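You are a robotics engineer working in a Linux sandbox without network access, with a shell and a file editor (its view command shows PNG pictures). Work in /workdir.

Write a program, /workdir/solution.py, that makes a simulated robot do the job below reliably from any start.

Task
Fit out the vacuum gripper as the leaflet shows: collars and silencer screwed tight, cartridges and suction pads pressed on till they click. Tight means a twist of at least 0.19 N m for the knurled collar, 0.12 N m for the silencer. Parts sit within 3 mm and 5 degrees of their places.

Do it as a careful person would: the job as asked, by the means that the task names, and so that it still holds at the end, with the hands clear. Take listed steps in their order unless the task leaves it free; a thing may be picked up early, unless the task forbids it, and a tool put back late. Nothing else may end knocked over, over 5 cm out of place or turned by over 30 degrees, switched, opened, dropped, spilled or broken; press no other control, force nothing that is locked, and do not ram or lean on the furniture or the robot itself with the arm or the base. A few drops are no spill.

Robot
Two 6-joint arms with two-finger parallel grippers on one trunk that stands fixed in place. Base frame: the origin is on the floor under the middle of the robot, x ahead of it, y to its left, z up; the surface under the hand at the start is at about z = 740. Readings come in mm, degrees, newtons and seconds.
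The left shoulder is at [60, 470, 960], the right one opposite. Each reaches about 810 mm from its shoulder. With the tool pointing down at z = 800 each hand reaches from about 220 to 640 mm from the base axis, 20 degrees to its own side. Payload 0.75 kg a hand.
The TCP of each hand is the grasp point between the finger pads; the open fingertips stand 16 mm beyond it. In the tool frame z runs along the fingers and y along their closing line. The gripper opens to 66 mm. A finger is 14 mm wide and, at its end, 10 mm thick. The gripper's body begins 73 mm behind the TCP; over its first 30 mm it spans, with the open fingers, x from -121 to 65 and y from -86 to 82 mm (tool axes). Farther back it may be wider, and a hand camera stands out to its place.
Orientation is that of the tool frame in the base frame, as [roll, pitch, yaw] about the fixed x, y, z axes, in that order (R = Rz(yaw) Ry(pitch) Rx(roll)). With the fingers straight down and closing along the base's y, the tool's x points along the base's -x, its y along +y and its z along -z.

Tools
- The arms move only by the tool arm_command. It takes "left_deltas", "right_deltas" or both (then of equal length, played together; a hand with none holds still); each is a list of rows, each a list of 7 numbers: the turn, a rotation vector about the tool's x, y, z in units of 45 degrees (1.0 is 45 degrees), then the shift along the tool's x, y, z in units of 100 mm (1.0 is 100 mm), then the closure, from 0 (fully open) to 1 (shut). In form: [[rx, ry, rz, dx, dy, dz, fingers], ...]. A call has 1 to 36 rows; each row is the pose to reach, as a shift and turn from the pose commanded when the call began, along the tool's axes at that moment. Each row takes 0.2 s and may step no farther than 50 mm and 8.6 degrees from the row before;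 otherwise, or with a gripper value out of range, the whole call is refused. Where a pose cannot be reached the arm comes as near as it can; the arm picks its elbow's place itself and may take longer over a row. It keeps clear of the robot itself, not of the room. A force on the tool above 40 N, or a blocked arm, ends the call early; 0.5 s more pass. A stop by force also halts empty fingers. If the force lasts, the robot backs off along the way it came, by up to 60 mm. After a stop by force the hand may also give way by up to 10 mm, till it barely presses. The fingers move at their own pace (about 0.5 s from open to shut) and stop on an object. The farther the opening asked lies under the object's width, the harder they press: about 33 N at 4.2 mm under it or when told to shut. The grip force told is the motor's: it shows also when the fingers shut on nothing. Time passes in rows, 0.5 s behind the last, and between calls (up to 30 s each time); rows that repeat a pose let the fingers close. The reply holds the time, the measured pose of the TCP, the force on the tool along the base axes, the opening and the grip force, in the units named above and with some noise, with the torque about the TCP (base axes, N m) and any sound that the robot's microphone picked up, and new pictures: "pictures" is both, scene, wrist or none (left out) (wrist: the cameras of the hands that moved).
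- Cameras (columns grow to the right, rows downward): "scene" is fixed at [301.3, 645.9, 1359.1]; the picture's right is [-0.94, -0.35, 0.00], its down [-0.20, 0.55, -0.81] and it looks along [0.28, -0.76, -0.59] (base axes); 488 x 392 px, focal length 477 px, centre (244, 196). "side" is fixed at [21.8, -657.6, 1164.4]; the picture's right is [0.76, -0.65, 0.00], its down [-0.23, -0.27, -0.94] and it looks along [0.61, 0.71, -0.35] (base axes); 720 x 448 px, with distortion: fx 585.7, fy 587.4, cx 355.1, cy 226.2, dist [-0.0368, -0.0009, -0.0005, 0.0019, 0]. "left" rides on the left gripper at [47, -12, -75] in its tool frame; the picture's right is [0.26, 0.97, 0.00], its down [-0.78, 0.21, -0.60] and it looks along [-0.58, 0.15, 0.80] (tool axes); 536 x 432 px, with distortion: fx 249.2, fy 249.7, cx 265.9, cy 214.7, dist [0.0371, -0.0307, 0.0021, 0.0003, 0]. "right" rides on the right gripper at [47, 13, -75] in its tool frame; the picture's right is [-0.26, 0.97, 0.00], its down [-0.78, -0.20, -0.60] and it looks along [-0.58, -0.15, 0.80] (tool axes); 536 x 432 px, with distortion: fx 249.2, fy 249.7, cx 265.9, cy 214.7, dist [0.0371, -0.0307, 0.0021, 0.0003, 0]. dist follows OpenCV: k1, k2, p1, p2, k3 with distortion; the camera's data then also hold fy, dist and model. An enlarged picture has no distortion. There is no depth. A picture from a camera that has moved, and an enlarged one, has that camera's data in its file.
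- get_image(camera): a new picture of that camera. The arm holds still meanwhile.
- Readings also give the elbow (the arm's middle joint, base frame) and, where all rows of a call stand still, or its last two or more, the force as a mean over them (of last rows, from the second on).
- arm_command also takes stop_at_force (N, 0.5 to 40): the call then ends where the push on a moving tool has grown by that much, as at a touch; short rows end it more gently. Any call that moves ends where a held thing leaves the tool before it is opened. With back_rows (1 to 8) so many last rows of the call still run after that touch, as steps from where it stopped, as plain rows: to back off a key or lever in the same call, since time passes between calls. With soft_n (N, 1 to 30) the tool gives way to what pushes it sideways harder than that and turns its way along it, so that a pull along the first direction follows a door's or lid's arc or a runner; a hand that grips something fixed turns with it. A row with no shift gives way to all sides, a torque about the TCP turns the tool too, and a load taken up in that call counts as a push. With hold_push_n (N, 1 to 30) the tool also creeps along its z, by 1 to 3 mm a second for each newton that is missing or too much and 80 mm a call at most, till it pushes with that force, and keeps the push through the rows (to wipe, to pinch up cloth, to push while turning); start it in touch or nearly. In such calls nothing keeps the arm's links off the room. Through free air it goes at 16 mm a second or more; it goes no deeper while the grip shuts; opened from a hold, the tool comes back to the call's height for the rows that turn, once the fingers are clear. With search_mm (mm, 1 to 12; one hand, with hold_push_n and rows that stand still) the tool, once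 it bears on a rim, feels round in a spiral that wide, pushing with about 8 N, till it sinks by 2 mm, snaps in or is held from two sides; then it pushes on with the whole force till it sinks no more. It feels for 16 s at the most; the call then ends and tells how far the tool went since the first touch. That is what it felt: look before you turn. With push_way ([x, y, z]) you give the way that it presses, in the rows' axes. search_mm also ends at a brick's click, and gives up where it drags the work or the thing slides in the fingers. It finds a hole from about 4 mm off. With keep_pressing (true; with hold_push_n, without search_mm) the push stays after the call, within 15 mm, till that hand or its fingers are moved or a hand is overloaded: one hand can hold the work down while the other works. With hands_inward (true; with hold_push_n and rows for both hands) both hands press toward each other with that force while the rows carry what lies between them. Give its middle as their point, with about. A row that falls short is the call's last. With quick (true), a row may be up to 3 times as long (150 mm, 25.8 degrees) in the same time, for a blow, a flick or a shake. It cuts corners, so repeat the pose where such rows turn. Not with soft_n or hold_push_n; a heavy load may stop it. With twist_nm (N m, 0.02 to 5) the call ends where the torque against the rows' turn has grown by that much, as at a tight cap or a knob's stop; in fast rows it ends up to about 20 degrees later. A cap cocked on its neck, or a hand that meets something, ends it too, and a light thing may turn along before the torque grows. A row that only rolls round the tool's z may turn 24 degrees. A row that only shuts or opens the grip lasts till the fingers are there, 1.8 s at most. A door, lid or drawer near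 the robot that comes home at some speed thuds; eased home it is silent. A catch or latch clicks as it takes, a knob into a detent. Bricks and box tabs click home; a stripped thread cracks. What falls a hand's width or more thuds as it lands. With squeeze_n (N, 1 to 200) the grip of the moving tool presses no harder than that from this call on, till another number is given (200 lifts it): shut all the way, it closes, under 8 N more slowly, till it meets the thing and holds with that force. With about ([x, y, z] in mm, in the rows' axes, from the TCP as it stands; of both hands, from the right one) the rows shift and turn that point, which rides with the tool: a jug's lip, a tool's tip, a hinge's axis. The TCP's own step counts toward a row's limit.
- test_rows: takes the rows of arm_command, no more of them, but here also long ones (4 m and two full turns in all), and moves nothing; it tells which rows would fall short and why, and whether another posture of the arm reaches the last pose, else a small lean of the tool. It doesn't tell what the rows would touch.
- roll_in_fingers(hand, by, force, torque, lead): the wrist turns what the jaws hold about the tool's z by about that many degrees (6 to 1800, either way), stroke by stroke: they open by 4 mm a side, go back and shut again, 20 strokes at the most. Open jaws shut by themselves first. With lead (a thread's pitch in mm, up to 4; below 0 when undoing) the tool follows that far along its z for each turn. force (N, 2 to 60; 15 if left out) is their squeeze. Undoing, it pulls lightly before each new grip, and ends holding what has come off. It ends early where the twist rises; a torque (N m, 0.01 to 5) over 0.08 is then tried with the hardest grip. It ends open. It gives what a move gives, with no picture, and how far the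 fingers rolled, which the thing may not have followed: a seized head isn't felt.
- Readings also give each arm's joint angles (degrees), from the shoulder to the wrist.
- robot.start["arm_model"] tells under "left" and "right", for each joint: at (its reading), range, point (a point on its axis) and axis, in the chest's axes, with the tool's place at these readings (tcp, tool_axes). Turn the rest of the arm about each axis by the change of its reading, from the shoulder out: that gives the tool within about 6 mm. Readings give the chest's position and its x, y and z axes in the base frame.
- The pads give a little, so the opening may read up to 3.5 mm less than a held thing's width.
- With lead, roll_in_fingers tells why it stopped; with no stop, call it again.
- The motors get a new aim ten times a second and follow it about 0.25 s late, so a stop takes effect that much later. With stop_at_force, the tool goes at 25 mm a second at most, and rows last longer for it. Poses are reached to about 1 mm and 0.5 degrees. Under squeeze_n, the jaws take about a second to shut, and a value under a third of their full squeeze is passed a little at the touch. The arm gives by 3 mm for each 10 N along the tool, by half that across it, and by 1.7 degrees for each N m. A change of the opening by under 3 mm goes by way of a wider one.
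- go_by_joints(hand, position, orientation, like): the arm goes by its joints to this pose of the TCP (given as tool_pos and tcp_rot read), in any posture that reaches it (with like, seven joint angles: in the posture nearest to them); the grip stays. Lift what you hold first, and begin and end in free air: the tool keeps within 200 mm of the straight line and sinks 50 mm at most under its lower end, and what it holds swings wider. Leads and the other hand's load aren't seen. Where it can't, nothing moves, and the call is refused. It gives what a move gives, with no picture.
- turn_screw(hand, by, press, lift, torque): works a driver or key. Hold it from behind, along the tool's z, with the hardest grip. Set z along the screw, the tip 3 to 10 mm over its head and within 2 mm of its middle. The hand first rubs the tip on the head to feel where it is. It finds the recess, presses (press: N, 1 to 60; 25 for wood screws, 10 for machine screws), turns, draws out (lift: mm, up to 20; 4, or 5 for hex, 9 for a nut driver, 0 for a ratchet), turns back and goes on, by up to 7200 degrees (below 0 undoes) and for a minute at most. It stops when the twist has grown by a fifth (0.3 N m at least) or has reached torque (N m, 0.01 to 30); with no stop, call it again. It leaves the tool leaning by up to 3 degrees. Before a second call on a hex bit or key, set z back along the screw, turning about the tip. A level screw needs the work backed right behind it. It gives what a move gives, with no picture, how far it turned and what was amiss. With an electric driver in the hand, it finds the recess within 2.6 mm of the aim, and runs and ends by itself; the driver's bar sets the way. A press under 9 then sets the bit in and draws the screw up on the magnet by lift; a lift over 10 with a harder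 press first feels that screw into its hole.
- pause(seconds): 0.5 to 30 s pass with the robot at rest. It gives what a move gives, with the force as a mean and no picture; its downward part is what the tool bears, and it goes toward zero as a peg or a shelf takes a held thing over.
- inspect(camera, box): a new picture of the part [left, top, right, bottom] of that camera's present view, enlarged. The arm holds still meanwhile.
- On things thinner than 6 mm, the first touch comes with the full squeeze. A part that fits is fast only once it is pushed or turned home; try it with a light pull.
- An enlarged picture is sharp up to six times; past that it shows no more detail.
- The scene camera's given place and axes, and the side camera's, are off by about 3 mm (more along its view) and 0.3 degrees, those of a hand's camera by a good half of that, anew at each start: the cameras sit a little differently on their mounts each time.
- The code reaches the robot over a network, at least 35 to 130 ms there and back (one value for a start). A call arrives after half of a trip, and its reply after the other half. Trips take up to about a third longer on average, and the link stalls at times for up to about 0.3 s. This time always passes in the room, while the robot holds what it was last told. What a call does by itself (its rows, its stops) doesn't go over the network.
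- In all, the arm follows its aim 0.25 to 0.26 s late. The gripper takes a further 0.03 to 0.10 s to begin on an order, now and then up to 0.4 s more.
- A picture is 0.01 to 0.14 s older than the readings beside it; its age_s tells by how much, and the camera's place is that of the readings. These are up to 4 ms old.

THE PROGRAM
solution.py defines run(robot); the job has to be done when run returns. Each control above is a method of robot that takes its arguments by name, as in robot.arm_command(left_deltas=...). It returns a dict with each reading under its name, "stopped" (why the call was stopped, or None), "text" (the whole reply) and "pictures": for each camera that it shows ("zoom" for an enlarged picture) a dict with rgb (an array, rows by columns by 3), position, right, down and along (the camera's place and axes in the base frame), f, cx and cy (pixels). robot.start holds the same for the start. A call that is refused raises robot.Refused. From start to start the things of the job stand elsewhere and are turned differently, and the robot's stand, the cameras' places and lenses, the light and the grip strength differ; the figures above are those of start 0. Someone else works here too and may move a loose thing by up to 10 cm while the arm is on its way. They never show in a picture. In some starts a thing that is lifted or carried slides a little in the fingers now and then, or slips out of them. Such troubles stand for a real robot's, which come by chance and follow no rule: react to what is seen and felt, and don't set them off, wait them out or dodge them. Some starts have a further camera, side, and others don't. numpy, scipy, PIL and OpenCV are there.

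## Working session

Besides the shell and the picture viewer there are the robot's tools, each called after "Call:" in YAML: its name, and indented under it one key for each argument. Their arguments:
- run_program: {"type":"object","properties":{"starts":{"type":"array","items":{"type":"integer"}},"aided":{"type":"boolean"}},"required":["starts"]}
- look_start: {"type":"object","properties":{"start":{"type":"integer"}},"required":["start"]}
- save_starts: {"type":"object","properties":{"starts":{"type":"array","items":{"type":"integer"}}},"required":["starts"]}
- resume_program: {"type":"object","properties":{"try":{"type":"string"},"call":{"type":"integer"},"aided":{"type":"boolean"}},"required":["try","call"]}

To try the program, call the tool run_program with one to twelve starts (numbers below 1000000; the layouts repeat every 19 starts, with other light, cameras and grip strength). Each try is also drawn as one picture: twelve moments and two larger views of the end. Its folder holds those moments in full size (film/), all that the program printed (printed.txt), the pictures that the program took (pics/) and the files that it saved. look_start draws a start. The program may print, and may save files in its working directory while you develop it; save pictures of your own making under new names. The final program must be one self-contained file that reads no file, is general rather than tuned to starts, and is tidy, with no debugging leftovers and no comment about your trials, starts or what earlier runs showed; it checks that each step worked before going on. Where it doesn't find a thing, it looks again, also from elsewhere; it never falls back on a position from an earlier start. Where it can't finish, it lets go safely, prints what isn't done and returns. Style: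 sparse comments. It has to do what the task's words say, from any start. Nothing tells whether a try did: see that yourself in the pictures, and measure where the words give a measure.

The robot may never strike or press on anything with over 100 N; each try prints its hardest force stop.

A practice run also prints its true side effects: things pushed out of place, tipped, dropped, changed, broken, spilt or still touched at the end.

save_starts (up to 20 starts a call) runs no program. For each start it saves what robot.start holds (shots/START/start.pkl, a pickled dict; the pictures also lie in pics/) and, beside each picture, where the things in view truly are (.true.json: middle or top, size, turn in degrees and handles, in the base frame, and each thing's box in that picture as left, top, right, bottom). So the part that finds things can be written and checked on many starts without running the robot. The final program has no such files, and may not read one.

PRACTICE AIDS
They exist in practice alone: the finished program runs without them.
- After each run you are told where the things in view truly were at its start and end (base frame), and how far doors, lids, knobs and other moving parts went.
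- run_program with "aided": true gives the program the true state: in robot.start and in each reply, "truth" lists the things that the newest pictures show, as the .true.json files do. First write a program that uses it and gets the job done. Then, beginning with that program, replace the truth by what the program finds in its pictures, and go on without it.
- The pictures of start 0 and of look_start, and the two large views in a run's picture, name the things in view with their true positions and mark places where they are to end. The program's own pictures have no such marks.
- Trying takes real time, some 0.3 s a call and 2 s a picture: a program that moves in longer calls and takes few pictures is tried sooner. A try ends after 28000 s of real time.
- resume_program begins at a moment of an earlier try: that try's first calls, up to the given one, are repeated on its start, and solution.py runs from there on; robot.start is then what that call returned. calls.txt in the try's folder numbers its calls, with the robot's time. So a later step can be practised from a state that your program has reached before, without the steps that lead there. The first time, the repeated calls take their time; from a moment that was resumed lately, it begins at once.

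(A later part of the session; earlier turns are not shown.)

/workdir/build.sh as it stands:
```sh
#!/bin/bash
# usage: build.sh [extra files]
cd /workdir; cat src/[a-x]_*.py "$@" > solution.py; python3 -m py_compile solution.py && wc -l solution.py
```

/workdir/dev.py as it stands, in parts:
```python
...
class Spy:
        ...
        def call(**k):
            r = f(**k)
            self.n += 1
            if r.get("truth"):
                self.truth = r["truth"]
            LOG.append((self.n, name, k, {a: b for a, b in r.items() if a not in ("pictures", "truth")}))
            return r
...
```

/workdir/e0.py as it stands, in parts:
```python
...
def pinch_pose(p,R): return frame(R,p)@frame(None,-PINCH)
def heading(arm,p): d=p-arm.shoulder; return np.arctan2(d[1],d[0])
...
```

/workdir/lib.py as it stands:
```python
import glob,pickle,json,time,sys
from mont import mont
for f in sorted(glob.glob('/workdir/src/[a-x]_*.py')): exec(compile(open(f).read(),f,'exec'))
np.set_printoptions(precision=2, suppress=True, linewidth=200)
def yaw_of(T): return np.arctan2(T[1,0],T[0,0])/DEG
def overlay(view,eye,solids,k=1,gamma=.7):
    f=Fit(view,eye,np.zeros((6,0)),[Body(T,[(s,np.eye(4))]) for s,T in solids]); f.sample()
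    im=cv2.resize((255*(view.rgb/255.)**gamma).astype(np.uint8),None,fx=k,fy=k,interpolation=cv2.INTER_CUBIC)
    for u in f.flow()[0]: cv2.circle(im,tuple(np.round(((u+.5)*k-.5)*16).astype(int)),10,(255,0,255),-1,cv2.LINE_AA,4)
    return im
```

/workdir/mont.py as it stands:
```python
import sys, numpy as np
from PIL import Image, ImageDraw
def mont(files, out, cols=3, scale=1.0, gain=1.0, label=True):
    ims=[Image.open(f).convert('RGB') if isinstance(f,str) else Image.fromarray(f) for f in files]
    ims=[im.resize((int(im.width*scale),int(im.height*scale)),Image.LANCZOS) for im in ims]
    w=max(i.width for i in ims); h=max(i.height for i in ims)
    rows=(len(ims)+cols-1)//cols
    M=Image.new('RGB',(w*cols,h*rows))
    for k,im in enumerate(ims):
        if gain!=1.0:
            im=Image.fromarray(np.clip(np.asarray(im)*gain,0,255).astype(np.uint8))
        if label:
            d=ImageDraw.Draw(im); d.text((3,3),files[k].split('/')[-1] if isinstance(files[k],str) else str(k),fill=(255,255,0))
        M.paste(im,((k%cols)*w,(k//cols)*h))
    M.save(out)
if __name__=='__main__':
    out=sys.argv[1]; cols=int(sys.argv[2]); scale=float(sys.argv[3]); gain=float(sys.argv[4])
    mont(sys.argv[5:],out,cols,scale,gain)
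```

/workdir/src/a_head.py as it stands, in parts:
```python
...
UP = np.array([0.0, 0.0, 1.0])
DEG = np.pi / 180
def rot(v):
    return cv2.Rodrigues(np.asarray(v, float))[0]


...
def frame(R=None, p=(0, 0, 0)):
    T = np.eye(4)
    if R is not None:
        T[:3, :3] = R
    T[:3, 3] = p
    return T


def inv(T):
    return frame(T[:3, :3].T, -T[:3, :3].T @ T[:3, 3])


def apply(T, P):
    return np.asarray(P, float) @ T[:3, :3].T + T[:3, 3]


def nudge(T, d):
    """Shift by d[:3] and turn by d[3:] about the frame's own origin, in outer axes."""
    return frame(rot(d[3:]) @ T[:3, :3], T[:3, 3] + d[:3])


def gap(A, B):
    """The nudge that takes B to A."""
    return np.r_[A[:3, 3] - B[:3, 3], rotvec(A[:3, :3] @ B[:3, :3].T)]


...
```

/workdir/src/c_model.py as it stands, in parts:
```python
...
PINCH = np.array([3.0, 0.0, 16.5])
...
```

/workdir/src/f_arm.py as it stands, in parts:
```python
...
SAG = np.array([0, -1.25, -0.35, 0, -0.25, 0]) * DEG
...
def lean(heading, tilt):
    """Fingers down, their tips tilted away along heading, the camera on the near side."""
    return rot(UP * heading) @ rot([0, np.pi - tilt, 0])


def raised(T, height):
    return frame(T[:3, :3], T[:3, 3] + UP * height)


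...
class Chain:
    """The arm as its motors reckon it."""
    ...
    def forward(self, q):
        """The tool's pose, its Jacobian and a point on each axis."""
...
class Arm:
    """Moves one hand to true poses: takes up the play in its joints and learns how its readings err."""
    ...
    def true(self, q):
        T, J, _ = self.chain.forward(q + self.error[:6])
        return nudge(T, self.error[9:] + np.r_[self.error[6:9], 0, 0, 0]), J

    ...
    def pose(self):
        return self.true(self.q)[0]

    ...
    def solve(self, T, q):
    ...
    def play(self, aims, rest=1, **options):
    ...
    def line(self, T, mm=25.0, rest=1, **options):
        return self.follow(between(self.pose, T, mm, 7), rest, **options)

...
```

View /workdir/start0/pics/000_scene.png

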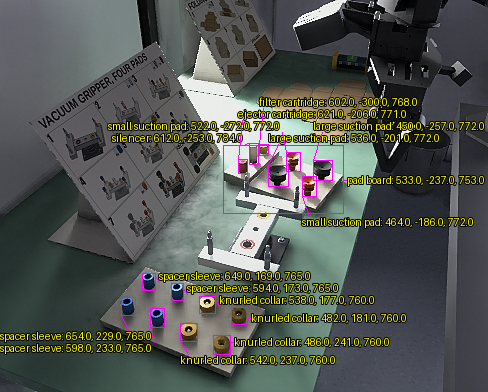

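View /workdir/start0/pics/000_side.png

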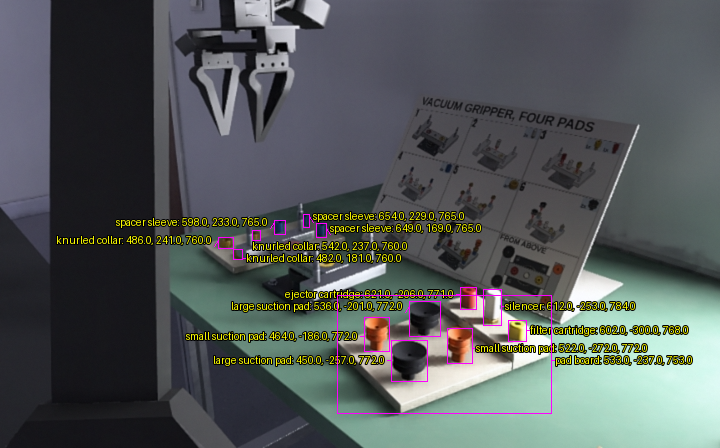

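```bash
cd /workdir && python3 - <<'E'
import json,pickle,numpy as np
t=json.load(open('shots/0/pics/000_scene.true.json'))
print(type(t), t.keys() if isinstance(t,dict) else len(t))
for x in (t if isinstance(t,list) else t.get('things',[])): print(json.dumps(x)[:330])
s=pickle.load(open('shots/0/start.pkl','rb'))
print(s.keys()); print(s['arm_model']['left'])
E
ls runs/006_start5 | head -50; cat runs/006_start5/printed.txt | grep -v '^$' | cut -c1-260 | sed -n 1,75p
```

```text
<class 'dict'> dict_keys(['time_s', 'things'])
{"name": "spacer sleeve", "centre": [654.0, 229.0, 765.0], "size": [19.0, 19.0, 22.0], "yaw": 86.0, "tilt": 0, "foot_top_z": [754.0, 776.0], "box": [121, 297, 135, 315]}
{"name": "spacer sleeve", "centre": [649.0, 169.0, 765.0], "size": [19.0, 19.0, 22.0], "yaw": 86.0, "tilt": 0, "foot_top_z": [754.0, 776.0], "box": [142, 273, 155, 290]}
{"name": "spacer sleeve", "centre": [598.0, 233.0, 765.0], "size": [19.0, 19.0, 22.0], "yaw": 86.0, "tilt": 0, "foot_top_z": [754.0, 776.0], "box": [150, 308, 164, 327]}
{"name": "spacer sleeve", "centre": [594.0, 173.0, 765.0], "size": [19.0, 19.0, 22.0], "yaw": 86.0, "tilt": 0, "foot_top_z": [754.0, 776.0], "box": [171, 283, 183, 300]}
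{"name": "knurled collar", "centre": [542.0, 237.0, 760.0], "size": [25.0, 25.0, 12.0], "yaw": 86.0, "tilt": 0, "foot_top_z": [754.0, 766.0], "box": [180, 323, 197, 341]}
{"name": "large suction pad", "centre": [536.0, -201.0, 772.0], "size": [42.0, 42.0, 36.0], "yaw": 79.0, "tilt": 0, "foot_top_z": [754.0, 790.0], "box": [268, 165, 288, 186]}
{"name": "knurled collar", "centre": [538.0, 177.0, 760.0], "size": [25.0, 25.0, 12.0], "yaw": 86.0, "tilt": 0, "foot_top_z": [754.0, 766.0], "box": [199, 296, 215, 313]}
{"name": "large suction pad", "centre": [450.0, -257.0, 772.0], "size": [42.0, 42.0, 36.0], "yaw": 79.0, "tilt": 0, "foot_top_z": [754.0, 790.0], "box": [313, 160, 332, 180]}
{"name": "knurled collar", "centre": [486.0, 241.0, 760.0], "size": [25.0, 25.0, 12.0], "yaw": 86.0, "tilt": 0, "foot_top_z": [754.0, 766.0], "box": [213, 335, 230, 354]}
{"name": "small suction pad", "centre": [522.0, -272.0, 772.0], "size": [30.0, 30.0, 36.0], "yaw": 79.0, "tilt": 0, "foot_top_z": [754.0, 790.0], "box": [286, 152, 300, 171]}
{"name": "knurled collar", "centre": [482.0, 181.0, 760.0], "size": [25.0, 25.0, 12.0], "yaw": 86.0, "tilt": 0, "foot_top_z": [754.0, 766.0], "box": [231, 307, 247, 324]}
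{"name": "small suction pad", "centre": [464.0, -186.0, 772.0], "size": [30.0, 30.0, 36.0], "yaw": 79.0, "tilt": 0, "foot_top_z": [754.0, 790.0], "box": [302, 176, 316, 196]}
{"name": "silencer", "centre": [612.0, -253.0, 784.0], "size": [21.0, 21.0, 52.0], "yaw": 79.0, "tilt": 0, "foot_top_z": [758.0, 810.0], "box": [249, 143, 258, 164]}
{"name": "ejector cartridge", "centre": [621.0, -206.0, 771.0], "size": [21.0, 21.0, 42.0], "yaw": 79.0, "tilt": 0, "foot_top_z": [750.0, 792.0], "box": [238, 159, 247, 173]}
{"name": "filter cartridge", "centre": [602.0, -300.0, 768.0], "size": [21.0, 21.0, 36.0], "yaw": 79.0, "tilt": 0, "foot_top_z": [750.0, 786.0], "box": [259, 144, 268, 155]}
{"name": "pad board", "centre": [533.0, -237.0, 753.0], "size": [150.0, 230.0, 26.0], "yaw": -101.0, "tilt": 0, "foot_top_z": [740.0, 766.0], "box": [223, 145, 343, 213]}
dict_keys(['stopped', 'text', 't', 'left_tool_pos', 'left_tcp_rot', 'left_wrist_force', 'left_ft_torque', 'left_opening', 'left_finger_force', 'left_joint angles', 'left_elbow', 'right_tool_pos', 'right_tcp_rot', 'right_wrist_force', 'right_ft_torque', 'right_opening', 'right_finger_force', 'right_joint angles', 'right_elbow', 'chest position', 'chest axes', 'pictures'])
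calls.txt
f008_left0.jpg
f012_left0b.jpg
f016_left1.jpg
f020_left1b.jpg
f024_left2.jpg
f028_left2b.jpg
f032_left3.jpg
f036_left3b.jpg
f040_left4.jpg
f044_left4b.jpg
f048_left5.jpg
f052_left5b.jpg
f057_leftt.jpg
f059_leftt.jpg
f071_right0.jpg
f075_right0b.jpg
f079_right1.jpg
f083_right1b.jpg
f087_right2.jpg
f091_right2b.jpg
f095_right3.jpg
f099_right3b.jpg
f103_right4.jpg
f107_right4b.jpg
f111_right5.jpg
f115_right5b.jpg
f120_rightt.jpg
f122_rightt.jpg
film
film.png
log.pkl
pics
printed.txt
solution.py
mount 0.73 [ 1.63  1.49 -1.4 ] [ 48.78 -11.98 -78.53]
mount 0.86 [-0.2   0.55 -1.33] [ 47.38  12.18 -76.4 ]
 after line [-0.97 -2.61 -0.78]
#8 look left0 0.65 951 [-1.74  1.86  4.83] [-2.65  2.13  3.25] 
 corr [-1.36 -3.69  4.46] [ 0.41 -0.38 -0.06 -0.11 -0.31 -0.02]
 corr [ 3.71  7.57 -8.17] [-0.87  0.61  0.34  0.09  0.09 -0.22]
 corr [ 1.7  -2.52  2.14] [ 0.12  0.27 -0.76 -0.12  0.09  0.38]
#12 look left0b 0.62 857 [-2.53 -3.17  5.23] [-0.39 -0.36 -0.5 ] 
 after line [-1.54 -5.8   2.15]
#16 look left1 0.60 1026 [ 5.35  8.72 -6.77] [ 0.29 -0.04  1.21] 
 corr [3.71 1.43 7.2 ] [-0.42 -0.58 -0.31  0.13  0.1  -0.19]
 corr [  1.83   3.93 -10.33] [-0.48  0.86  0.46  0.13 -0.56  0.31]
 corr [2.98 2.03 6.63] [-0.32 -0.45 -0.48 -0.17  0.57 -0.5 ]
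#20 look left1b 0.59 1191 [-7.43 -8.31 -1.07] [ 0.04 -0.02 -1.2 ] 
 after line [-2.47  0.3  -6.48]
#24 look left2 0.62 725 [-1.05 -3.15  2.25] [-0.28 -0.26 -0.25] 
 corr [ 2.21 -1.59  6.88] [-0.03 -0.5  -0.62  0.06  0.59 -0.08]
 corr [ 0.32  5.27 -5.41] [-0.57  0.35  0.58  0.05 -0.41  0.32]
 corr [-1.79 -8.43  7.36] [ 0.94 -0.49 -0.73  0.05  0.5  -0.58]
#28 look left2b 0.63 748 [ 0.86  2.48 -3.48] [0.34 0.27 0.37] 
 after line [-1.81 -2.54 -0.18]
#32 look left3 0.69 293 [ 2.58  6.13 -0.85] [0.17 0.22 0.62] 
 corr [-3.27 -8.31  1.67] [ 1.   -0.03 -0.24 -0.83  0.05  1.17]
 corr [1.13 3.71 2.1 ] [-0.48 -0.46  0.56  0.8  -0.56 -0.96]
 corr [-0.77 -3.53  0.38] [ 0.37  0.15 -0.44 -0.07  0.43  0.12]
#36 look left3b 0.69 278 [ 3.12  6.67 -2.96] [0.2  0.25 0.84] 
 after line [ 1.94  4.2  -4.41]
#40 look left4 0.74 411 [-4.47 -5.89  0.97] [-0.09  0.28 -0.93] 
 corr [-0.21 -1.6   5.39] [ 0.14 -0.42 -0.16 -0.02  0.12  0.35]
 corr [ 2.16  3.79 -5.99] [-0.35  0.59 -0.05 -0.23  0.01 -0.24]
 corr [-6.64 -8.26 -1.76] [ 1.    0.17 -0.03 -0.05  0.1   0.28]
#44 look left4b 0.74 403 [4.15 5.13 1.56] [-0.06 -0.14  0.53] 
 after line [ 3.54  4.64 -2.  ]
#48 look left5 0.62 785 [-1.99 -2.35 -1.52] [-0.19 -0.46 -0.37] 
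 corr [-0.79 -1.91  1.44] [ 0.22  0.01 -0.26 -0.2   0.1   0.25]
 corr [ 2.59  3.82 -1.28] [-0.48 -0.1   0.42  0.3  -0.28 -0.24]
 corr [-6.91 -6.54  0.82] [ 0.86  0.04 -0.31  0.01  0.46  0.16]
#52 look left5b 0.62 831 [ 3.43  3.71 -0.87] [-0.02 -0.13  0.45] 
#57 look leftt 0.51 575 [-0.66 -2.16 -0.3 ] [-0.12 -0.08 -0.06] 
#59 look leftt 0.46 472 [-5.01 -4.09 -0.23] [-0.08  0.06 -0.72] 
#64 down 2 t 85.6 tip [398.27  41.6   20.8 ] F [-17.7   1.8  27. ] T [1.71, -2.71, 1.18] o 20.2 0.0 | left joints allow a turn about the tool's z of: [170.0, -180.0]
     lag [-0.28 -0.43  0.02 -0.1   0.36 -0.7 ]
 after line [ 5.64 -5.59 -0.8 ]
#71 look right0 0.66 884 [-3.92  2.12  3.36] [-2.23 -1.01  1.29] 
 corr [ 1.42 -2.13  1.36] [-0.29 -0.32  0.34  0.13 -0.28 -0.21]
 corr [-1.87  3.1  -5.29] [ 0.46  0.67 -0.24 -0.37  0.01  0.38]
 corr [ 8.   -9.79  5.92] [-1.29 -0.55 -0.13  0.14  0.4  -0.33]
#75 look right0b 0.65 939 [-8.48  8.61 -3.94] [-0.2   0.31  1.14] 
 after line [ 6.37 -5.81  2.56]
#79 look right1 0.67 891 [-3.39  3.19 -4.91] [-0.34  0.23  0.37] 
 corr [-4.22  6.32  5.5 ] [ 0.6  -0.47 -0.14  0.46 -0.12 -0.38]
 corr [ 1.   -4.62 -6.05] [-0.3   0.6  -0.03 -0.33  0.58 -0.09]
 corr [-2.33  1.92  0.33] [ 0.21 -0.18  0.28  0.28 -0.23  0.11]
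#83 look right1b 0.68 899 [ 4.39 -3.86  1.37] [ 0.14 -0.19 -0.61] 
 after line [-1.78  6.24  3.9 ]
#87 look right2 0.72 519 [ 2.15 -4.75 -2.23] [ 0.1   0.04 -0.51] 
 corr [-1.47  0.62 -5.06] [ 0.22  0.52  0.07 -0.27 -0.11  0.06]
 corr [ 3.09 -1.67  8.7 ] [-0.35 -0.88 -0.14  0.12  0.1  -0.23]
 corr [-1.79 -0.43 -3.48] [ 0.    0.14  0.45  0.11 -0.29  0.17]
#91 look right2b 0.71 524 [-0.57  0.66 -0.64] [-0.05 -0.01  0.11] 
 after line [ 1.92 -4.41 -3.49]
#95 look right3 0.67 299 [-1.69  2.71  0.26] [-0.1   0.09  0.19] 
 corr [ 1.63 -0.72  1.5 ] [-0.1   0.14 -0.65 -0.09  0.65  0.13]
 corr [-4.4   7.62 -1.87] [ 0.81 -0.1   0.65 -0.06 -0.64 -0.09]
 corr [1.19 1.62 4.89] [ 0.18 -0.28 -0.36 -0.55  0.26  0.89]
#99 look right3b 0.70 282 [ 1.8  -6.67 -3.16] [-0.1   0.3  -0.55] 
 after line [-1.4   3.01 -1.31]
#103 look right4 0.71 485 [-3.81  6.18 -0.53] [0.18 0.01 0.6 ] 
 corr [ 1.07 -2.04 -3.77] [-0.21  0.18  0.35  0.03 -0.39 -0.28]
 corr [-3.9   4.97 -5.05] [ 0.56  0.76 -0.62  0.02  0.5   0.22]
 corr [ 4.35 -5.71  3.49] [-0.63 -0.6   0.59 -0.08 -0.52  0.12]
#107 look right4b 0.72 503 [-0.71  1.94  5.12] [ 0.23 -0.44  0.13] 
 after line [ 7.7  -7.32  7.4 ]
#111 look right5 0.68 573 [ 1.74 -2.59 -5.46] [-0.27  0.28 -0.05] 
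 corr [-8.56  7.76 -1.25] [ 1.09  0.17 -0.13 -0.36  0.11  0.48]Traceback (most recent call last):
  File "<stdin>", line 6, in <module>
KeyError: 'arm_model'
```

```bash
cd /workdir && cat > e3.py <<'E'
def tip_err(a,T):
    d=apply(T,PINCH)-apply(a.pose,PINCH); h=heading(a,apply(T,PINCH)); return rot(UP*-h)@d
def shift(a,d,rows=2,rest=0):
    v=a.pose[:3,:3].T@d/100
    a.call('arm_command',**{a.hand+'_deltas':[[0,0,0,*map(float,v*min(1,(k+1)/rows)),a.closure] for k in range(rows+rest)]})
def reach_lean(a,p,lim=588):
    for t in range(0,45,2):
        T=pinch_pose(p,lean(heading(a,p),t*DEG)); w=apply(T,a.wr)
        if np.linalg.norm(w+UP*30-a.shoulder)<lim: return T,t
def main(robot):
    global PLAY
    robot=Spy(robot); rng=np.random.default_rng(2); P0=PLAY.copy()
    a=Arm(robot,'right'); b=Arm(robot,'left'); b.line(frame(lean(0,0),(300,470,1050)),35)
    T,J,pts=a.chain.forward(a.q); a.wr=apply(inv(T),pts[4]); print('wrist',a.wr,pts)
    for n in range(7):
        p=np.array([rng.uniform(400,560),rng.uniform(-200,0),880.]); T,t=reach_lean(a,p); Rh=rot(UP*heading(a,p)); print('target',p,t)
        for st in 'ABC':
            PLAY=P0; a.line(nudge(raised(T,25),np.r_[Rh@[-25,rng.uniform(-30,30),0],0,0,0]),25); E=[]
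            if st=='A':
                a.line(raised(T,25),15); a.line(raised(T,5),8)
                for k in range(7): e=tip_err(a,T); E.append(e); shift(a,Rh@(e*[.9,.9,.6]))
            if st=='B':
                a.line(raised(T,25),15); a.line(raised(T,5),8); PLAY=P0*[.7,.8,.5,.5,.4,.5]; a.slack=np.sign(a.slack)*PLAY
                for k in range(7):
                    e=tip_err(a,T); E.append(e); G=nudge(a.pose,np.r_[Rh@e,0,0,0]); q=a.solve(G,a.q); q0=a.q+SAG+a.slack
                    sl=np.where(abs(q-a.q)>.06*DEG,PLAY*np.sign(q-a.q),a.slack); q1=q+SAG+sl; a.slack=sl
                    a.play([q0+(q1-q0)*u for u in(0,.25,.5,.75,1)],0)
            if st=='C':
                o=lambda u: nudge(T,np.r_[Rh@[0,3*u,20*u],0,0,0])
                a.line(o(2),15); a.line(o(1),8)
                for k,u in enumerate((.6,.35,.15,.05,0,0,0)):
                    e=tip_err(a,o(u)); E.append(tip_err(a,o((1,.6,.35,.15,.05,0,0)[k]))); shift(a,Rh@(e*[1,1,1]),3)
            E.append(tip_err(a,T)); e0=E[-1]
            for k in range(3): shift(a,-UP*5,3); E.append(tip_err(a,raised(T,-5*(k+1)))-e0)
            E=np.array(E); print(st,'rad',' '.join('%5.1f'%x for x in E[:,0]),' tan',' '.join('%4.1f'%x for x in E[:,1]),' z',' '.join('%4.1f'%x for x in E[:,2]),flush=True)
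            a.slack=np.sign(a.slack)*P0
E
./build.sh dev.py e0.py e3.py
```

```text
853 solution.py
```

Call:
run_program:
  starts: [7,15]

```text
start 7: the program ran to its end; ended at 337 s after 274 calls; force stops 0; side effects: none; picture: runs/008_start7/film.png
truly, at the start (base frame, mm): spacer sleeve middle [515.0, 130.0, 765.0], turned 61.0 degrees; spacer sleeve middle [486.0, 78.0, 765.0], turned 61.0 degrees; spacer sleeve middle [466.0, 157.0, 765.0], turned 61.0 degrees; spacer sleeve middle [437.0, 105.0, 765.0], turned 61.0 degrees; knurled collar middle [417.0, 184.0, 760.0], turned 61.0 degrees; large suction pad middle [429.0, -185.0, 772.0], turned 107.0 degrees; knurled collar middle [388.0, 132.0, 760.0], turned 61.0 degrees; large suction pad middle [379.0, -276.0, 772.0], turned 107.0 degrees; knurled collar middle [368.0, 212.0, 760.0], turned 61.0 degrees; small suction pad middle [450.0, -254.0, 772.0], turned 107.0 degrees; knurled collar middle [339.0, 159.0, 760.0], turned 61.0 degrees; small suction pad middle [358.0, -207.0, 772.0], turned 107.0 degrees; silencer middle [519.0, -195.0, 784.0], turned 107.0 degrees; ejector cartridge middle [505.0, -149.0, 771.0], turned 107.0 degrees; filter cartridge middle [534.0, -241.0, 768.0], turned 107.0 degrees; sleeve board middle [427.0, 145.0, 750.0], turned -119.0 degrees
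truly, at the end (base frame, mm): spacer sleeve middle [515.0, 130.0, 765.0], turned 61.0 degrees; spacer sleeve middle [486.0, 78.0, 765.0], turned 61.0 degrees; spacer sleeve middle [466.0, 157.0, 765.0], turned 61.0 degrees; spacer sleeve middle [437.0, 105.0, 765.0], turned 61.0 degrees; knurled collar middle [417.0, 184.0, 760.0], turned 61.0 degrees; large suction pad middle [429.0, -185.0, 772.0], turned 107.0 degrees; knurled collar middle [388.0, 132.0, 760.0], turned 61.0 degrees; large suction pad middle [379.0, -276.0, 772.0], turned 107.0 degrees; knurled collar middle [368.0, 212.0, 760.0], turned 61.0 degrees; small suction pad middle [450.0, -254.0, 772.0], turned 107.0 degrees; knurled collar middle [339.0, 159.0, 760.0], turned 61.0 degrees; small suction pad middle [358.0, -207.0, 772.0], turned 107.0 degrees; silencer middle [519.0, -195.0, 784.0], turned 107.0 degrees; ejector cartridge middle [505.0, -149.0, 771.0], turned 107.0 degrees; filter cartridge middle [534.0, -241.0, 768.0], turned 107.0 degrees; sleeve board middle [427.0, 145.0, 750.0], turned -119.0 degrees

start 15: the program ran to its end; ended at 334 s after 274 calls; force stops 0; side effects: none; picture: runs/008_start15/film.png
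truly, at the start (base frame, mm): spacer sleeve middle [455.0, 96.0, 765.0], turned 92.0 degrees; spacer sleeve middle [457.0, 36.0, 765.0], turned 92.0 degrees; spacer sleeve middle [399.0, 94.0, 765.0], turned 92.0 degrees; spacer sleeve middle [401.0, 34.0, 765.0], turned 92.0 degrees; knurled collar middle [343.0, 92.0, 760.0], turned 92.0 degrees; large suction pad middle [417.0, -293.0, 772.0], turned 112.0 degrees; knurled collar middle [345.0, 32.0, 760.0], turned 92.0 degrees; large suction pad middle [376.0, -388.0, 772.0], turned 112.0 degrees; knurled collar middle [287.0, 90.0, 760.0], turned 92.0 degrees; small suction pad middle [445.0, -360.0, 772.0], turned 112.0 degrees; knurled collar middle [289.0, 30.0, 760.0], turned 92.0 degrees; small suction pad middle [349.0, -321.0, 772.0], turned 112.0 degrees; silencer middle [509.0, -295.0, 784.0], turned 112.0 degrees; ejector cartridge middle [491.0, -250.0, 771.0], turned 112.0 degrees; filter cartridge middle [527.0, -339.0, 768.0], turned 112.0 degrees; sleeve board middle [372.0, 63.0, 750.0], turned -88.0 degrees
truly, at the end (base frame, mm): spacer sleeve middle [455.0, 96.0, 765.0], turned 92.0 degrees; spacer sleeve middle [457.0, 36.0, 765.0], turned 92.0 degrees; spacer sleeve middle [399.0, 94.0, 765.0], turned 92.0 degrees; spacer sleeve middle [401.0, 34.0, 765.0], turned 92.0 degrees; knurled collar middle [343.0, 92.0, 760.0], turned 92.0 degrees; large suction pad middle [417.0, -293.0, 772.0], turned 112.0 degrees; knurled collar middle [345.0, 32.0, 760.0], turned 92.0 degrees; large suction pad middle [376.0, -388.0, 772.0], turned 112.0 degrees; knurled collar middle [287.0, 90.0, 760.0], turned 92.0 degrees; small suction pad middle [445.0, -360.0, 772.0], turned 112.0 degrees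; knurled collar middle [289.0, 30.0, 760.0], turned 92.0 degrees; small suction pad middle [349.0, -321.0, 772.0], turned 112.0 degrees; silencer middle [509.0, -295.0, 784.0], turned 112.0 degrees; ejector cartridge middle [491.0, -250.0, 771.0], turned 112.0 degrees; filter cartridge middle [527.0, -339.0, 768.0], turned 112.0 degrees; sleeve board middle [372.0, 63.0, 750.0], turned -88.0 degrees
```

```bash
cd /workdir && cat runs/008_start7/out.txt; grep -v target runs/008_start15/out.txt | tail -21
```

```text
wrist [  -0.12   -0.02 -199.72] [[  61.49 -469.78  912.1 ]
 [  61.49 -469.78  960.2 ]
 [ 117.21 -403.61 1253.55]
 [ 243.76 -253.14 1290.38]
 [ 306.99 -177.95 1308.74]
 [ 306.07 -179.36 1204.04]]
target [ 441.86 -140.3   880.  ] 0
A rad  -1.0   0.5   1.0   0.9   1.2  -0.9  -1.4   0.3  -0.8  -1.2  -0.9  tan  0.1  0.1  0.1  0.1  0.1  0.1  0.1  0.1 -0.0 -0.0 -0.0  z -5.0 -1.0 -0.5  1.3  3.0 -0.1 -0.2  1.8 -2.1 -4.2 -3.5
B rad   0.1  -0.0  -0.4   0.8  -0.3   0.5  -0.7   1.4  -2.6  -2.7  -3.4  tan  1.7  1.7 -1.0 -0.1  0.4  0.4  0.4  0.3 -0.4 -0.4 -0.4  z -4.4 -0.4 -0.4  1.1  0.1 -1.4  3.0 -0.5 -4.9 -7.4 -10.9
C rad  -0.8   0.0  -0.7   0.8   1.0   0.9   0.8  -1.5  -1.1  -1.6  -0.8  tan  0.8 -0.0 -0.8 -1.4  0.1 -0.1 -0.1 -0.1  0.9  1.8  1.8  z  0.9  1.1 -0.1  0.9 -0.3  0.5  2.6  0.4 -2.7 -3.8 -4.0
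target [ 516.57 -162.42  880.  ] 0
A rad  -0.9   0.6   0.7   0.8  -0.1  -0.2  -0.1  -0.5  -0.4  -0.3  -1.1  tan  1.8  1.8  0.8  0.8 -0.2 -0.2 -0.2 -0.2 -0.0 -0.0 -0.0  z -5.4  0.7  1.2  2.1 -0.0 -0.6  0.4 -0.1 -1.9 -3.3 -3.8
B rad   0.4   0.3  -1.8  -0.0   0.3  -0.4   1.4  -0.3  -0.9  -2.4  -2.8  tan  2.0  0.0  0.4 -0.5 -0.5 -0.9  2.3  0.4 -0.4 -1.3 -1.3  z -2.0 -0.1  0.6  0.3 -0.1  0.4  0.5 -2.3 -3.1 -5.0 -5.0
C rad  -0.2  -0.9   0.4   0.4   0.1  -1.4  -0.4   0.5   0.9   0.4   0.1  tan  0.6 -0.6 -0.4 -0.1  0.6  0.5  0.5  0.5 -0.0  0.0  0.0  z -0.9 -1.6  0.2 -0.6 -2.1 -3.1  2.6  3.1 -1.4 -4.7 -6.6
target [ 489.96 -169.99  880.  ] 0
A rad  -0.4   0.4   0.6   0.8   0.4  -0.6  -1.1  -1.1  -0.7  -0.9  -1.2  tan -0.7 -0.7 -0.7 -0.7 -0.7 -0.7 -0.7  1.2  0.0  0.0  0.0  z -3.5  0.5 -4.1 -2.3 -0.1  1.1  0.6  0.6 -2.9 -5.4 -4.5
B rad   0.8   1.0   0.1   0.1  -0.4  -1.1  -0.2   0.7  -0.7  -0.9  -1.4  tan -1.0 -0.1 -0.1 -0.1 -0.1  1.0 -0.9 -0.9  0.0  0.0  0.0  z -3.8  2.2  0.0  0.0 -0.5 -0.0  0.2  0.8 -2.9 -5.4 -7.8
C rad  -1.2  -0.6   1.8   1.4  -0.5  -3.2   0.1   0.6  -0.3  -1.2  -1.7  tan -0.0  1.0  0.2  0.5  0.2  0.1  0.1  0.1  0.0  0.0  0.0  z -2.8 -2.5  1.2 -2.8 -4.8 -4.3  3.4  3.9 -4.5 -7.1 -9.5
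target [501.31  -6.51 880.  ] 22
A rad   1.3   1.7  -0.1  -0.4  -0.8  -0.8   0.1   0.2   0.5  -0.2  -1.0  tan -3.4 -3.7  0.4  0.4  0.4  0.4  0.4  0.4  0.0  0.0  0.0  z -2.2  1.6 -0.3  0.2 -0.5 -0.5  1.8  2.4 -0.8 -3.6 -6.9
B rad  -1.4   1.8  -1.0  -1.0   1.2   1.1  -0.4  -0.5   0.9  -0.5  -0.9  tan  2.1 -0.6  0.5  0.5  0.5  0.5  0.5  0.5 -0.0 -0.0 -0.0  z -5.6  4.5 -1.8 -1.8  2.5  2.0 -2.1 -0.1 -0.1 -3.6 -4.1
C rad  -0.6   0.5  -0.3  -0.1  -0.7   0.6   1.3   0.2  -1.5  -2.5  -2.2  tan  2.8  1.6  1.2 -0.5 -0.8 -1.0 -1.0  0.2 -0.0 -0.0  1.1  z -0.1  1.5 -0.6  0.0 -1.2  2.8  3.6 -0.6 -4.0 -5.7 -5.5
target [455.35 -97.79 880.  ] 0
A rad   1.4   1.0   1.6  -0.1  -0.6  -0.5  -0.1  -0.1  -0.5  -0.4  -0.4  tan -3.1 -2.2 -0.3  0.7  0.7  0.7  0.7 -0.3 -0.0 -1.0 -1.0  z -4.2 -1.4  2.4  1.3  0.2  1.1  1.1  1.1 -3.4 -4.8 -5.7
B rad   1.3   0.3   0.2  -0.7  -0.1  -1.1  -0.1   1.4  -1.5  -2.9  -3.6  tan -2.2  0.7  0.7 -0.3 -0.3 -0.3 -0.3 -0.3 -0.0 -0.0 -0.0  z -4.9 -1.1  0.8  2.4  1.5 -3.3  1.6  1.1 -5.0 -8.9 -11.3
C rad  -1.0   0.7   0.9  -1.1  -0.7   0.7   0.3   1.1  -1.1  -1.6  -2.4  tan  0.8 -0.3 -0.2 -0.7 -0.1  0.7  0.7  0.7  0.0 -0.0 -0.0  z  1.0  2.3 -1.2 -0.4  0.7  1.7  1.7  1.7 -5.0 -5.5 -6.5
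target [ 547.87 -105.82  880.  ] 14
A rad  -0.3  -0.5   2.1   0.8   0.2   0.2  -0.1  -0.7  -1.2  -1.5  -1.2  tan -0.2 -0.2 -0.2 -0.2  0.8  0.8  0.8  0.8  0.0  0.0  0.0  z -2.9 -2.0  5.8  0.4  0.3  0.3  0.7 -1.4 -3.7 -4.2 -4.1
B rad   0.1   0.1   0.6   0.2  -0.5   0.5   0.5   0.2  -1.1  -2.2  -2.5  tan  3.0 -1.3 -0.2 -0.2 -0.2  1.9 -0.6  0.1 -0.0 -0.0 -0.0  z -4.4  0.3  0.9 -0.2 -0.4  2.9 -0.7 -0.2 -5.2 -6.9 -5.8
C rad  -0.7   0.2   1.2   0.3  -0.2  -0.8   0.4   0.7  -0.9  -0.9  -0.7  tan  3.1  1.9  1.2 -0.5 -0.8 -1.0 -1.3 -0.2  1.1  1.1  1.1  z  0.5  2.5  0.3 -1.8  0.7  0.6  2.4  1.9 -3.2 -5.1 -6.0
target [432.31 -23.11 880.  ] 6
A rad  -1.1   0.2   0.6   1.0   0.6  -0.9  -0.9  -1.5   0.4   0.4  -0.4  tan -2.2 -2.2 -0.2 -0.2 -0.2 -0.2  0.8  0.8 -0.0 -0.0 -0.0  z -5.4 -0.5  0.1  0.6  0.1 -3.7 -3.7 -2.7 -0.3 -1.7 -4.2
B rad  -0.9   0.7   0.5  -1.4   0.7   0.4  -0.0   0.1  -0.2   0.6  -1.1  tan -0.9  0.1  1.5 -1.6  1.5 -1.2 -0.2 -0.2  1.0  1.0  1.0  z -4.4  1.1 -1.5 -0.3  3.0 -0.6 -1.2  0.9  0.1 -0.2 -4.3
C rad  -2.2   1.4   0.9  -1.1  -1.0  -1.6   2.0   1.3  -1.1  -1.2  -1.9  tan  0.0 -0.2  0.1  0.5  0.2  0.1  0.1  0.1 -0.0 -0.0 -0.0  z -4.2  5.0 -1.1 -7.9  0.5 -1.6  7.5  0.8 -4.6 -7.0 -8.5
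A rad  -1.3   0.4   0.6   0.7   0.7   0.8  -0.1  -0.6  -0.9  -1.7  -2.2  tan  0.2  0.2  0.2  0.2  0.2  0.2  0.2  0.2  0.0  0.0  0.0  z -4.0 -0.5 -0.0  0.9  0.9  1.7  0.1 -0.4 -1.8 -3.5 -3.4
B rad  -0.4   0.4   1.1  -0.5  -1.1  -0.2   0.8   0.4  -1.1  -2.6  -2.8  tan  1.6  0.6 -1.2  0.6  0.6 -0.2 -0.2  0.2 -0.9 -0.9 -0.9  z -4.7  0.6  2.8  0.5 -0.5 -1.9  0.3  1.0 -2.3 -3.6 -4.5
C rad  -0.1   0.1  -0.3   0.9   0.1   0.2   0.2   1.0  -1.0  -2.1  -2.2  tan  1.8  1.5  0.7  0.1 -0.2 -0.3 -0.8  0.1 -0.0 -0.0 -0.0  z  0.2 -0.5  0.2 -0.8  1.6  1.5  1.5  1.5 -4.1 -5.0 -5.7
A rad   0.4   0.8   0.9   1.1  -0.2  -1.0  -1.4   0.3   0.5   0.1  -0.7  tan  2.4  2.4  0.5  0.5  0.5 -0.5 -0.5 -0.5  0.0  0.0  0.0  z -4.6 -1.1 -0.1  0.8  1.7  1.0  0.5  2.5 -0.3 -2.7 -5.1
B rad   0.6  -0.8  -0.5  -0.2  -0.6   1.4   0.2  -0.0  -1.2  -2.3  -1.1  tan  1.8 -0.5 -0.5 -0.5 -0.5 -0.5  0.5  0.5  0.0  0.0  0.0  z -5.5 -0.8 -1.3 -1.7 -1.7  2.5  1.8 -0.2 -3.1 -4.6 -1.5
C rad  -0.2   0.2  -1.0   0.0   0.1   0.7   0.6   0.2  -2.3  -3.6  -3.4  tan -0.6  0.1 -0.4 -0.0 -0.3  0.5  0.5  0.5  0.0  0.0 -0.4  z -1.6 -1.7 -2.5  0.4 -1.1 -0.0 -1.0 -1.0 -5.0 -8.5 -9.3
A rad  -0.3  -0.9   0.3   0.4  -0.1  -0.6  -1.2  -0.2  -0.2  -0.4  -0.5  tan -0.1 -0.1 -0.1 -0.1 -0.1 -0.1 -0.1 -0.1  0.0  0.4  0.4  z -5.1 -1.3  0.7  1.2 -3.0 -3.5 -3.0  0.1 -2.0 -2.6 -2.3
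B rad  -0.5   0.7   0.8  -0.4  -0.3   1.8  -0.6  -1.9  -0.4  -1.0  -0.6  tan -2.7  1.0 -0.8 -0.8  0.1  1.0 -0.5 -1.0  0.0  0.0 -0.0  z -3.8  0.3  1.2 -0.8  1.7  0.6 -1.5 -2.1 -3.3 -5.8 -7.2
C rad  -1.3   0.1   0.1   0.1  -0.5   0.1   0.7   0.7  -1.4  -1.4  -1.3  tan  1.2  0.0 -0.7 -0.4  0.2  0.9  1.3  1.3  0.0 -0.9 -0.9  z -0.7  0.1  1.6 -0.3 -1.4  0.6  1.6  1.6 -4.1 -5.2 -4.4
A rad  -0.5  -1.4   1.0   1.0   0.0   0.0   0.0  -0.1  -2.0  -2.8  -3.3  tan -2.7 -3.0 -2.2  0.8  0.8  0.8  0.8  0.8 -1.1 -1.1 -1.1  z -6.3 -5.2  1.2  1.2 -1.2 -1.2 -1.2 -2.3 -5.3 -8.7 -11.9
B rad   0.4   0.0  -0.3   0.4   0.4  -1.0  -0.6   1.0  -1.0  -1.2  -0.7  tan  1.2  0.0  0.0 -0.8 -0.8  1.5 -0.7  1.5  0.0  0.0  0.0  z -4.4  1.2  0.7  0.9  0.9 -2.5  1.0  1.0 -4.9 -6.0 -7.5
C rad  -0.4   0.1  -1.1  -0.2   0.8   0.8   0.8  -0.9  -1.8  -2.2  -3.3  tan  2.6  1.4  0.6  0.0 -0.3 -0.4 -0.4 -0.4 -0.0 -0.0 -0.0  z -1.2 -1.4 -4.9 -0.1  0.8 -0.2 -0.2 -2.9 -6.2 -8.9 -10.2
A rad   0.3   0.7  -0.6   0.3  -0.0  -0.0   1.1  -0.1  -0.9  -1.4  -1.4  tan  1.1  1.1  0.1  0.1  0.1  0.5  0.5  0.5 -0.0 -1.0 -1.0  z -3.6 -1.2  0.3  1.9  1.9  1.9  1.8 -1.3 -3.1 -4.0 -4.0
B rad   0.6   0.7   0.2  -0.6   0.1  -0.0  -0.5  -0.3   0.3  -0.2  -0.4  tan -0.6 -0.1 -0.1 -0.1 -0.1 -0.1 -0.1 -0.1  1.0  1.0  1.0  z -4.4  1.5  0.8  0.1  0.3 -0.7 -1.7 -0.1 -0.3 -3.7 -5.1
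C rad   0.6  -1.8   0.3  -0.3   0.2  -0.2  -0.9   0.9  -0.9  -1.0  -1.8  tan  0.7  0.4 -0.3 -0.9 -0.3  0.5  0.5  0.5  0.0  0.0  0.0  z -0.4 -6.3  0.8 -1.7 -0.6 -1.6 -1.5  2.7 -3.5 -4.9 -8.3
A rad   0.1  -0.5   0.4   1.4   0.4   0.4  -0.3  -0.3  -1.3  -1.2  -1.0  tan  0.0 -0.3 -0.3  0.7  0.7  0.7  0.7  0.7  0.0 -1.1 -1.1  z -4.8 -0.9  1.4  3.7  0.9  0.9  0.3 -0.3 -4.3 -4.6 -2.5
B rad  -0.5   0.4   0.5   0.4   0.5  -0.4   0.2  -0.0  -1.3  -2.0  -2.9  tan  1.8 -1.1  1.1 -0.0 -0.0 -1.1  1.1 -0.0 -0.0 -0.0 -0.0  z -4.9  0.9  1.4  0.4  0.9 -1.3  1.4 -1.2 -6.8 -7.9 -11.1
C rad  -0.3  -0.7  -0.3   0.1   0.4   0.4  -0.1  -1.5   0.1  -0.2  -0.6  tan  3.0  1.8 -0.0 -0.6 -0.9 -1.1  1.1  0.7 -0.4 -0.4 -0.3  z -3.0 -2.2 -1.5 -0.3  0.3 -0.7 -1.8 -1.7 -0.9 -3.0 -5.6
A rad  -1.3   0.7   0.7   0.1   0.1   0.1  -0.3  -0.6  -1.1  -1.0  -1.0  tan -2.4 -2.4 -1.4  0.7  0.7  0.7  0.7  0.7 -0.0 -0.0 -0.0  z -7.8  0.7  0.7 -1.4 -1.9 -1.9 -1.9 -0.9 -3.5 -4.4 -5.8
B rad  -1.2   0.8  -0.2   1.0  -0.9   0.1   1.0  -0.9  -1.2  -1.4  -2.1  tan -2.7  0.4  2.1 -2.0  0.4  1.0 -2.0  2.0  0.0  0.0 -0.0  z -7.3  1.7  2.7 -0.3 -2.1  2.2 -0.3 -2.1 -3.1 -3.0 -4.0
C rad  -0.6   1.0  -0.6  -0.1  -0.1  -0.1  -0.2  -0.2   0.3   0.4  -0.5  tan  0.1 -0.1 -0.8  0.6  0.3  0.2  0.2  0.2  0.0  0.0 -0.4  z -0.3  1.3 -4.8  0.1 -0.9 -1.9  0.7  0.7 -1.3 -2.2 -5.2
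```

```bash
cd /workdir && cat > t20.py <<'E'
from lib import *
for run in('008_start7','008_start15'):
    am,LOG,_,_=pickle.load(open('runs/%s/log.pkl'%run,'rb'))
    r0=LOG[0][3]
    ch=Chain(am['right'],frame(np.transpose(r0['chest axes']),r0['chest position']))
    D=[];Q=[];P=[]
    for n,name,k,r in LOG[3:]:
        q=np.radians(r['right_joint angles'])[ch.joints]; T=ch.forward(q)[0]
        told=frame(Rotation.from_euler('xyz',r['right_tcp_rot'],degrees=True).as_matrix(),r['right_tool_pos'])
        D.append(gap(told,T)); Q.append(q); P.append(np.r_[r['left_tool_pos'],r['left_tcp_rot']])
    D=np.array(D); D[:,3:]/=DEG; print(D.mean(0),D.std(0),np.diff(D,axis=0).std(0)/2**.5)
    P=np.array(P); print('still arm',P[:,:3].std(0),P[:6])
print(LOG[10][3]['text'])
E
python3 t20.py
```

```text
[-1.15 -0.23 -0.14 -0.    0.01  0.01] [0.63 0.7  0.7  0.07 0.07 0.08] [0.59 0.65 0.69 0.06 0.06 0.06]
still arm [0.45 0.32 0.77] [[ 296.6  467.9 1055.   179.4    0.6 -179.8]
 [ 296.5  467.9 1054.9  179.4    0.6 -179.8]
 [ 296.4  467.9 1054.9  179.4    0.6 -179.8]
 [ 296.3  467.9 1054.8  179.4    0.6 -179.8]
 [ 296.3  467.9 1054.8  179.4    0.6 -179.8]
 [ 296.2  467.9 1054.8  179.4    0.6 -179.8]]
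[ 0.39 -0.33 -0.87  0.   -0.01  0.01] [0.64 0.66 0.63 0.07 0.07 0.08] [0.58 0.59 0.61 0.06 0.06 0.06]
still arm [0.48 0.72 0.66] [[ 297.7  468.8 1055.3  179.4    0.8  180. ]
 [ 297.7  468.9 1055.2  179.4    0.8  180. ]
 [ 297.6  468.9 1055.2  179.4    0.8  180. ]
 [ 297.4  468.9 1055.4  179.4    0.8  180. ]
 [ 295.   468.7 1055.7  179.4    0.8  180. ]
 [ 294.9  468.7 1055.6  179.4    0.8  180. ]]
t: 15.6
left_tool_pos: [294.7, 468.8, 1055.4]
left_tcp_rot: [179.4, 0.8, 180.0]
left_wrist_force: [4.6, -0.7, 1.5]
left_ft_torque: [0.02, 0.11, 0.01]
left_opening: 65.8
left_finger_force: 0.0
left_joint angles: [0.7, -23.8, 0.0, 114.6, -0.5, 88.4, 0.6]
left_elbow: [-7.6, 471.2, 1259.6]
right_tool_pos: [445.9, -138.3, 895.7]
right_tcp_rot: [-179.9, -0.7, -139.3]
right_wrist_force: [-5.9, -5.5, -0.6]
right_ft_torque: [0.09, -0.17, 0.03]
right_opening: 66.2
right_finger_force: 0.1
right_joint angles: [40.7, 34.8, 0.0, 70.0, 0.0, 75.8, 0.0]
right_elbow: [228.2, -323.7, 1174.2]
right joints allow a turn about the tool's z of: [170.0, -170.0]
chest position: [-0.5, 0.3, 960.9]
chest axes: [[1.0, 0.0, 0.0], [0.0, 1.0, 0.0], [0.0, 0.0, 1.0]]
```

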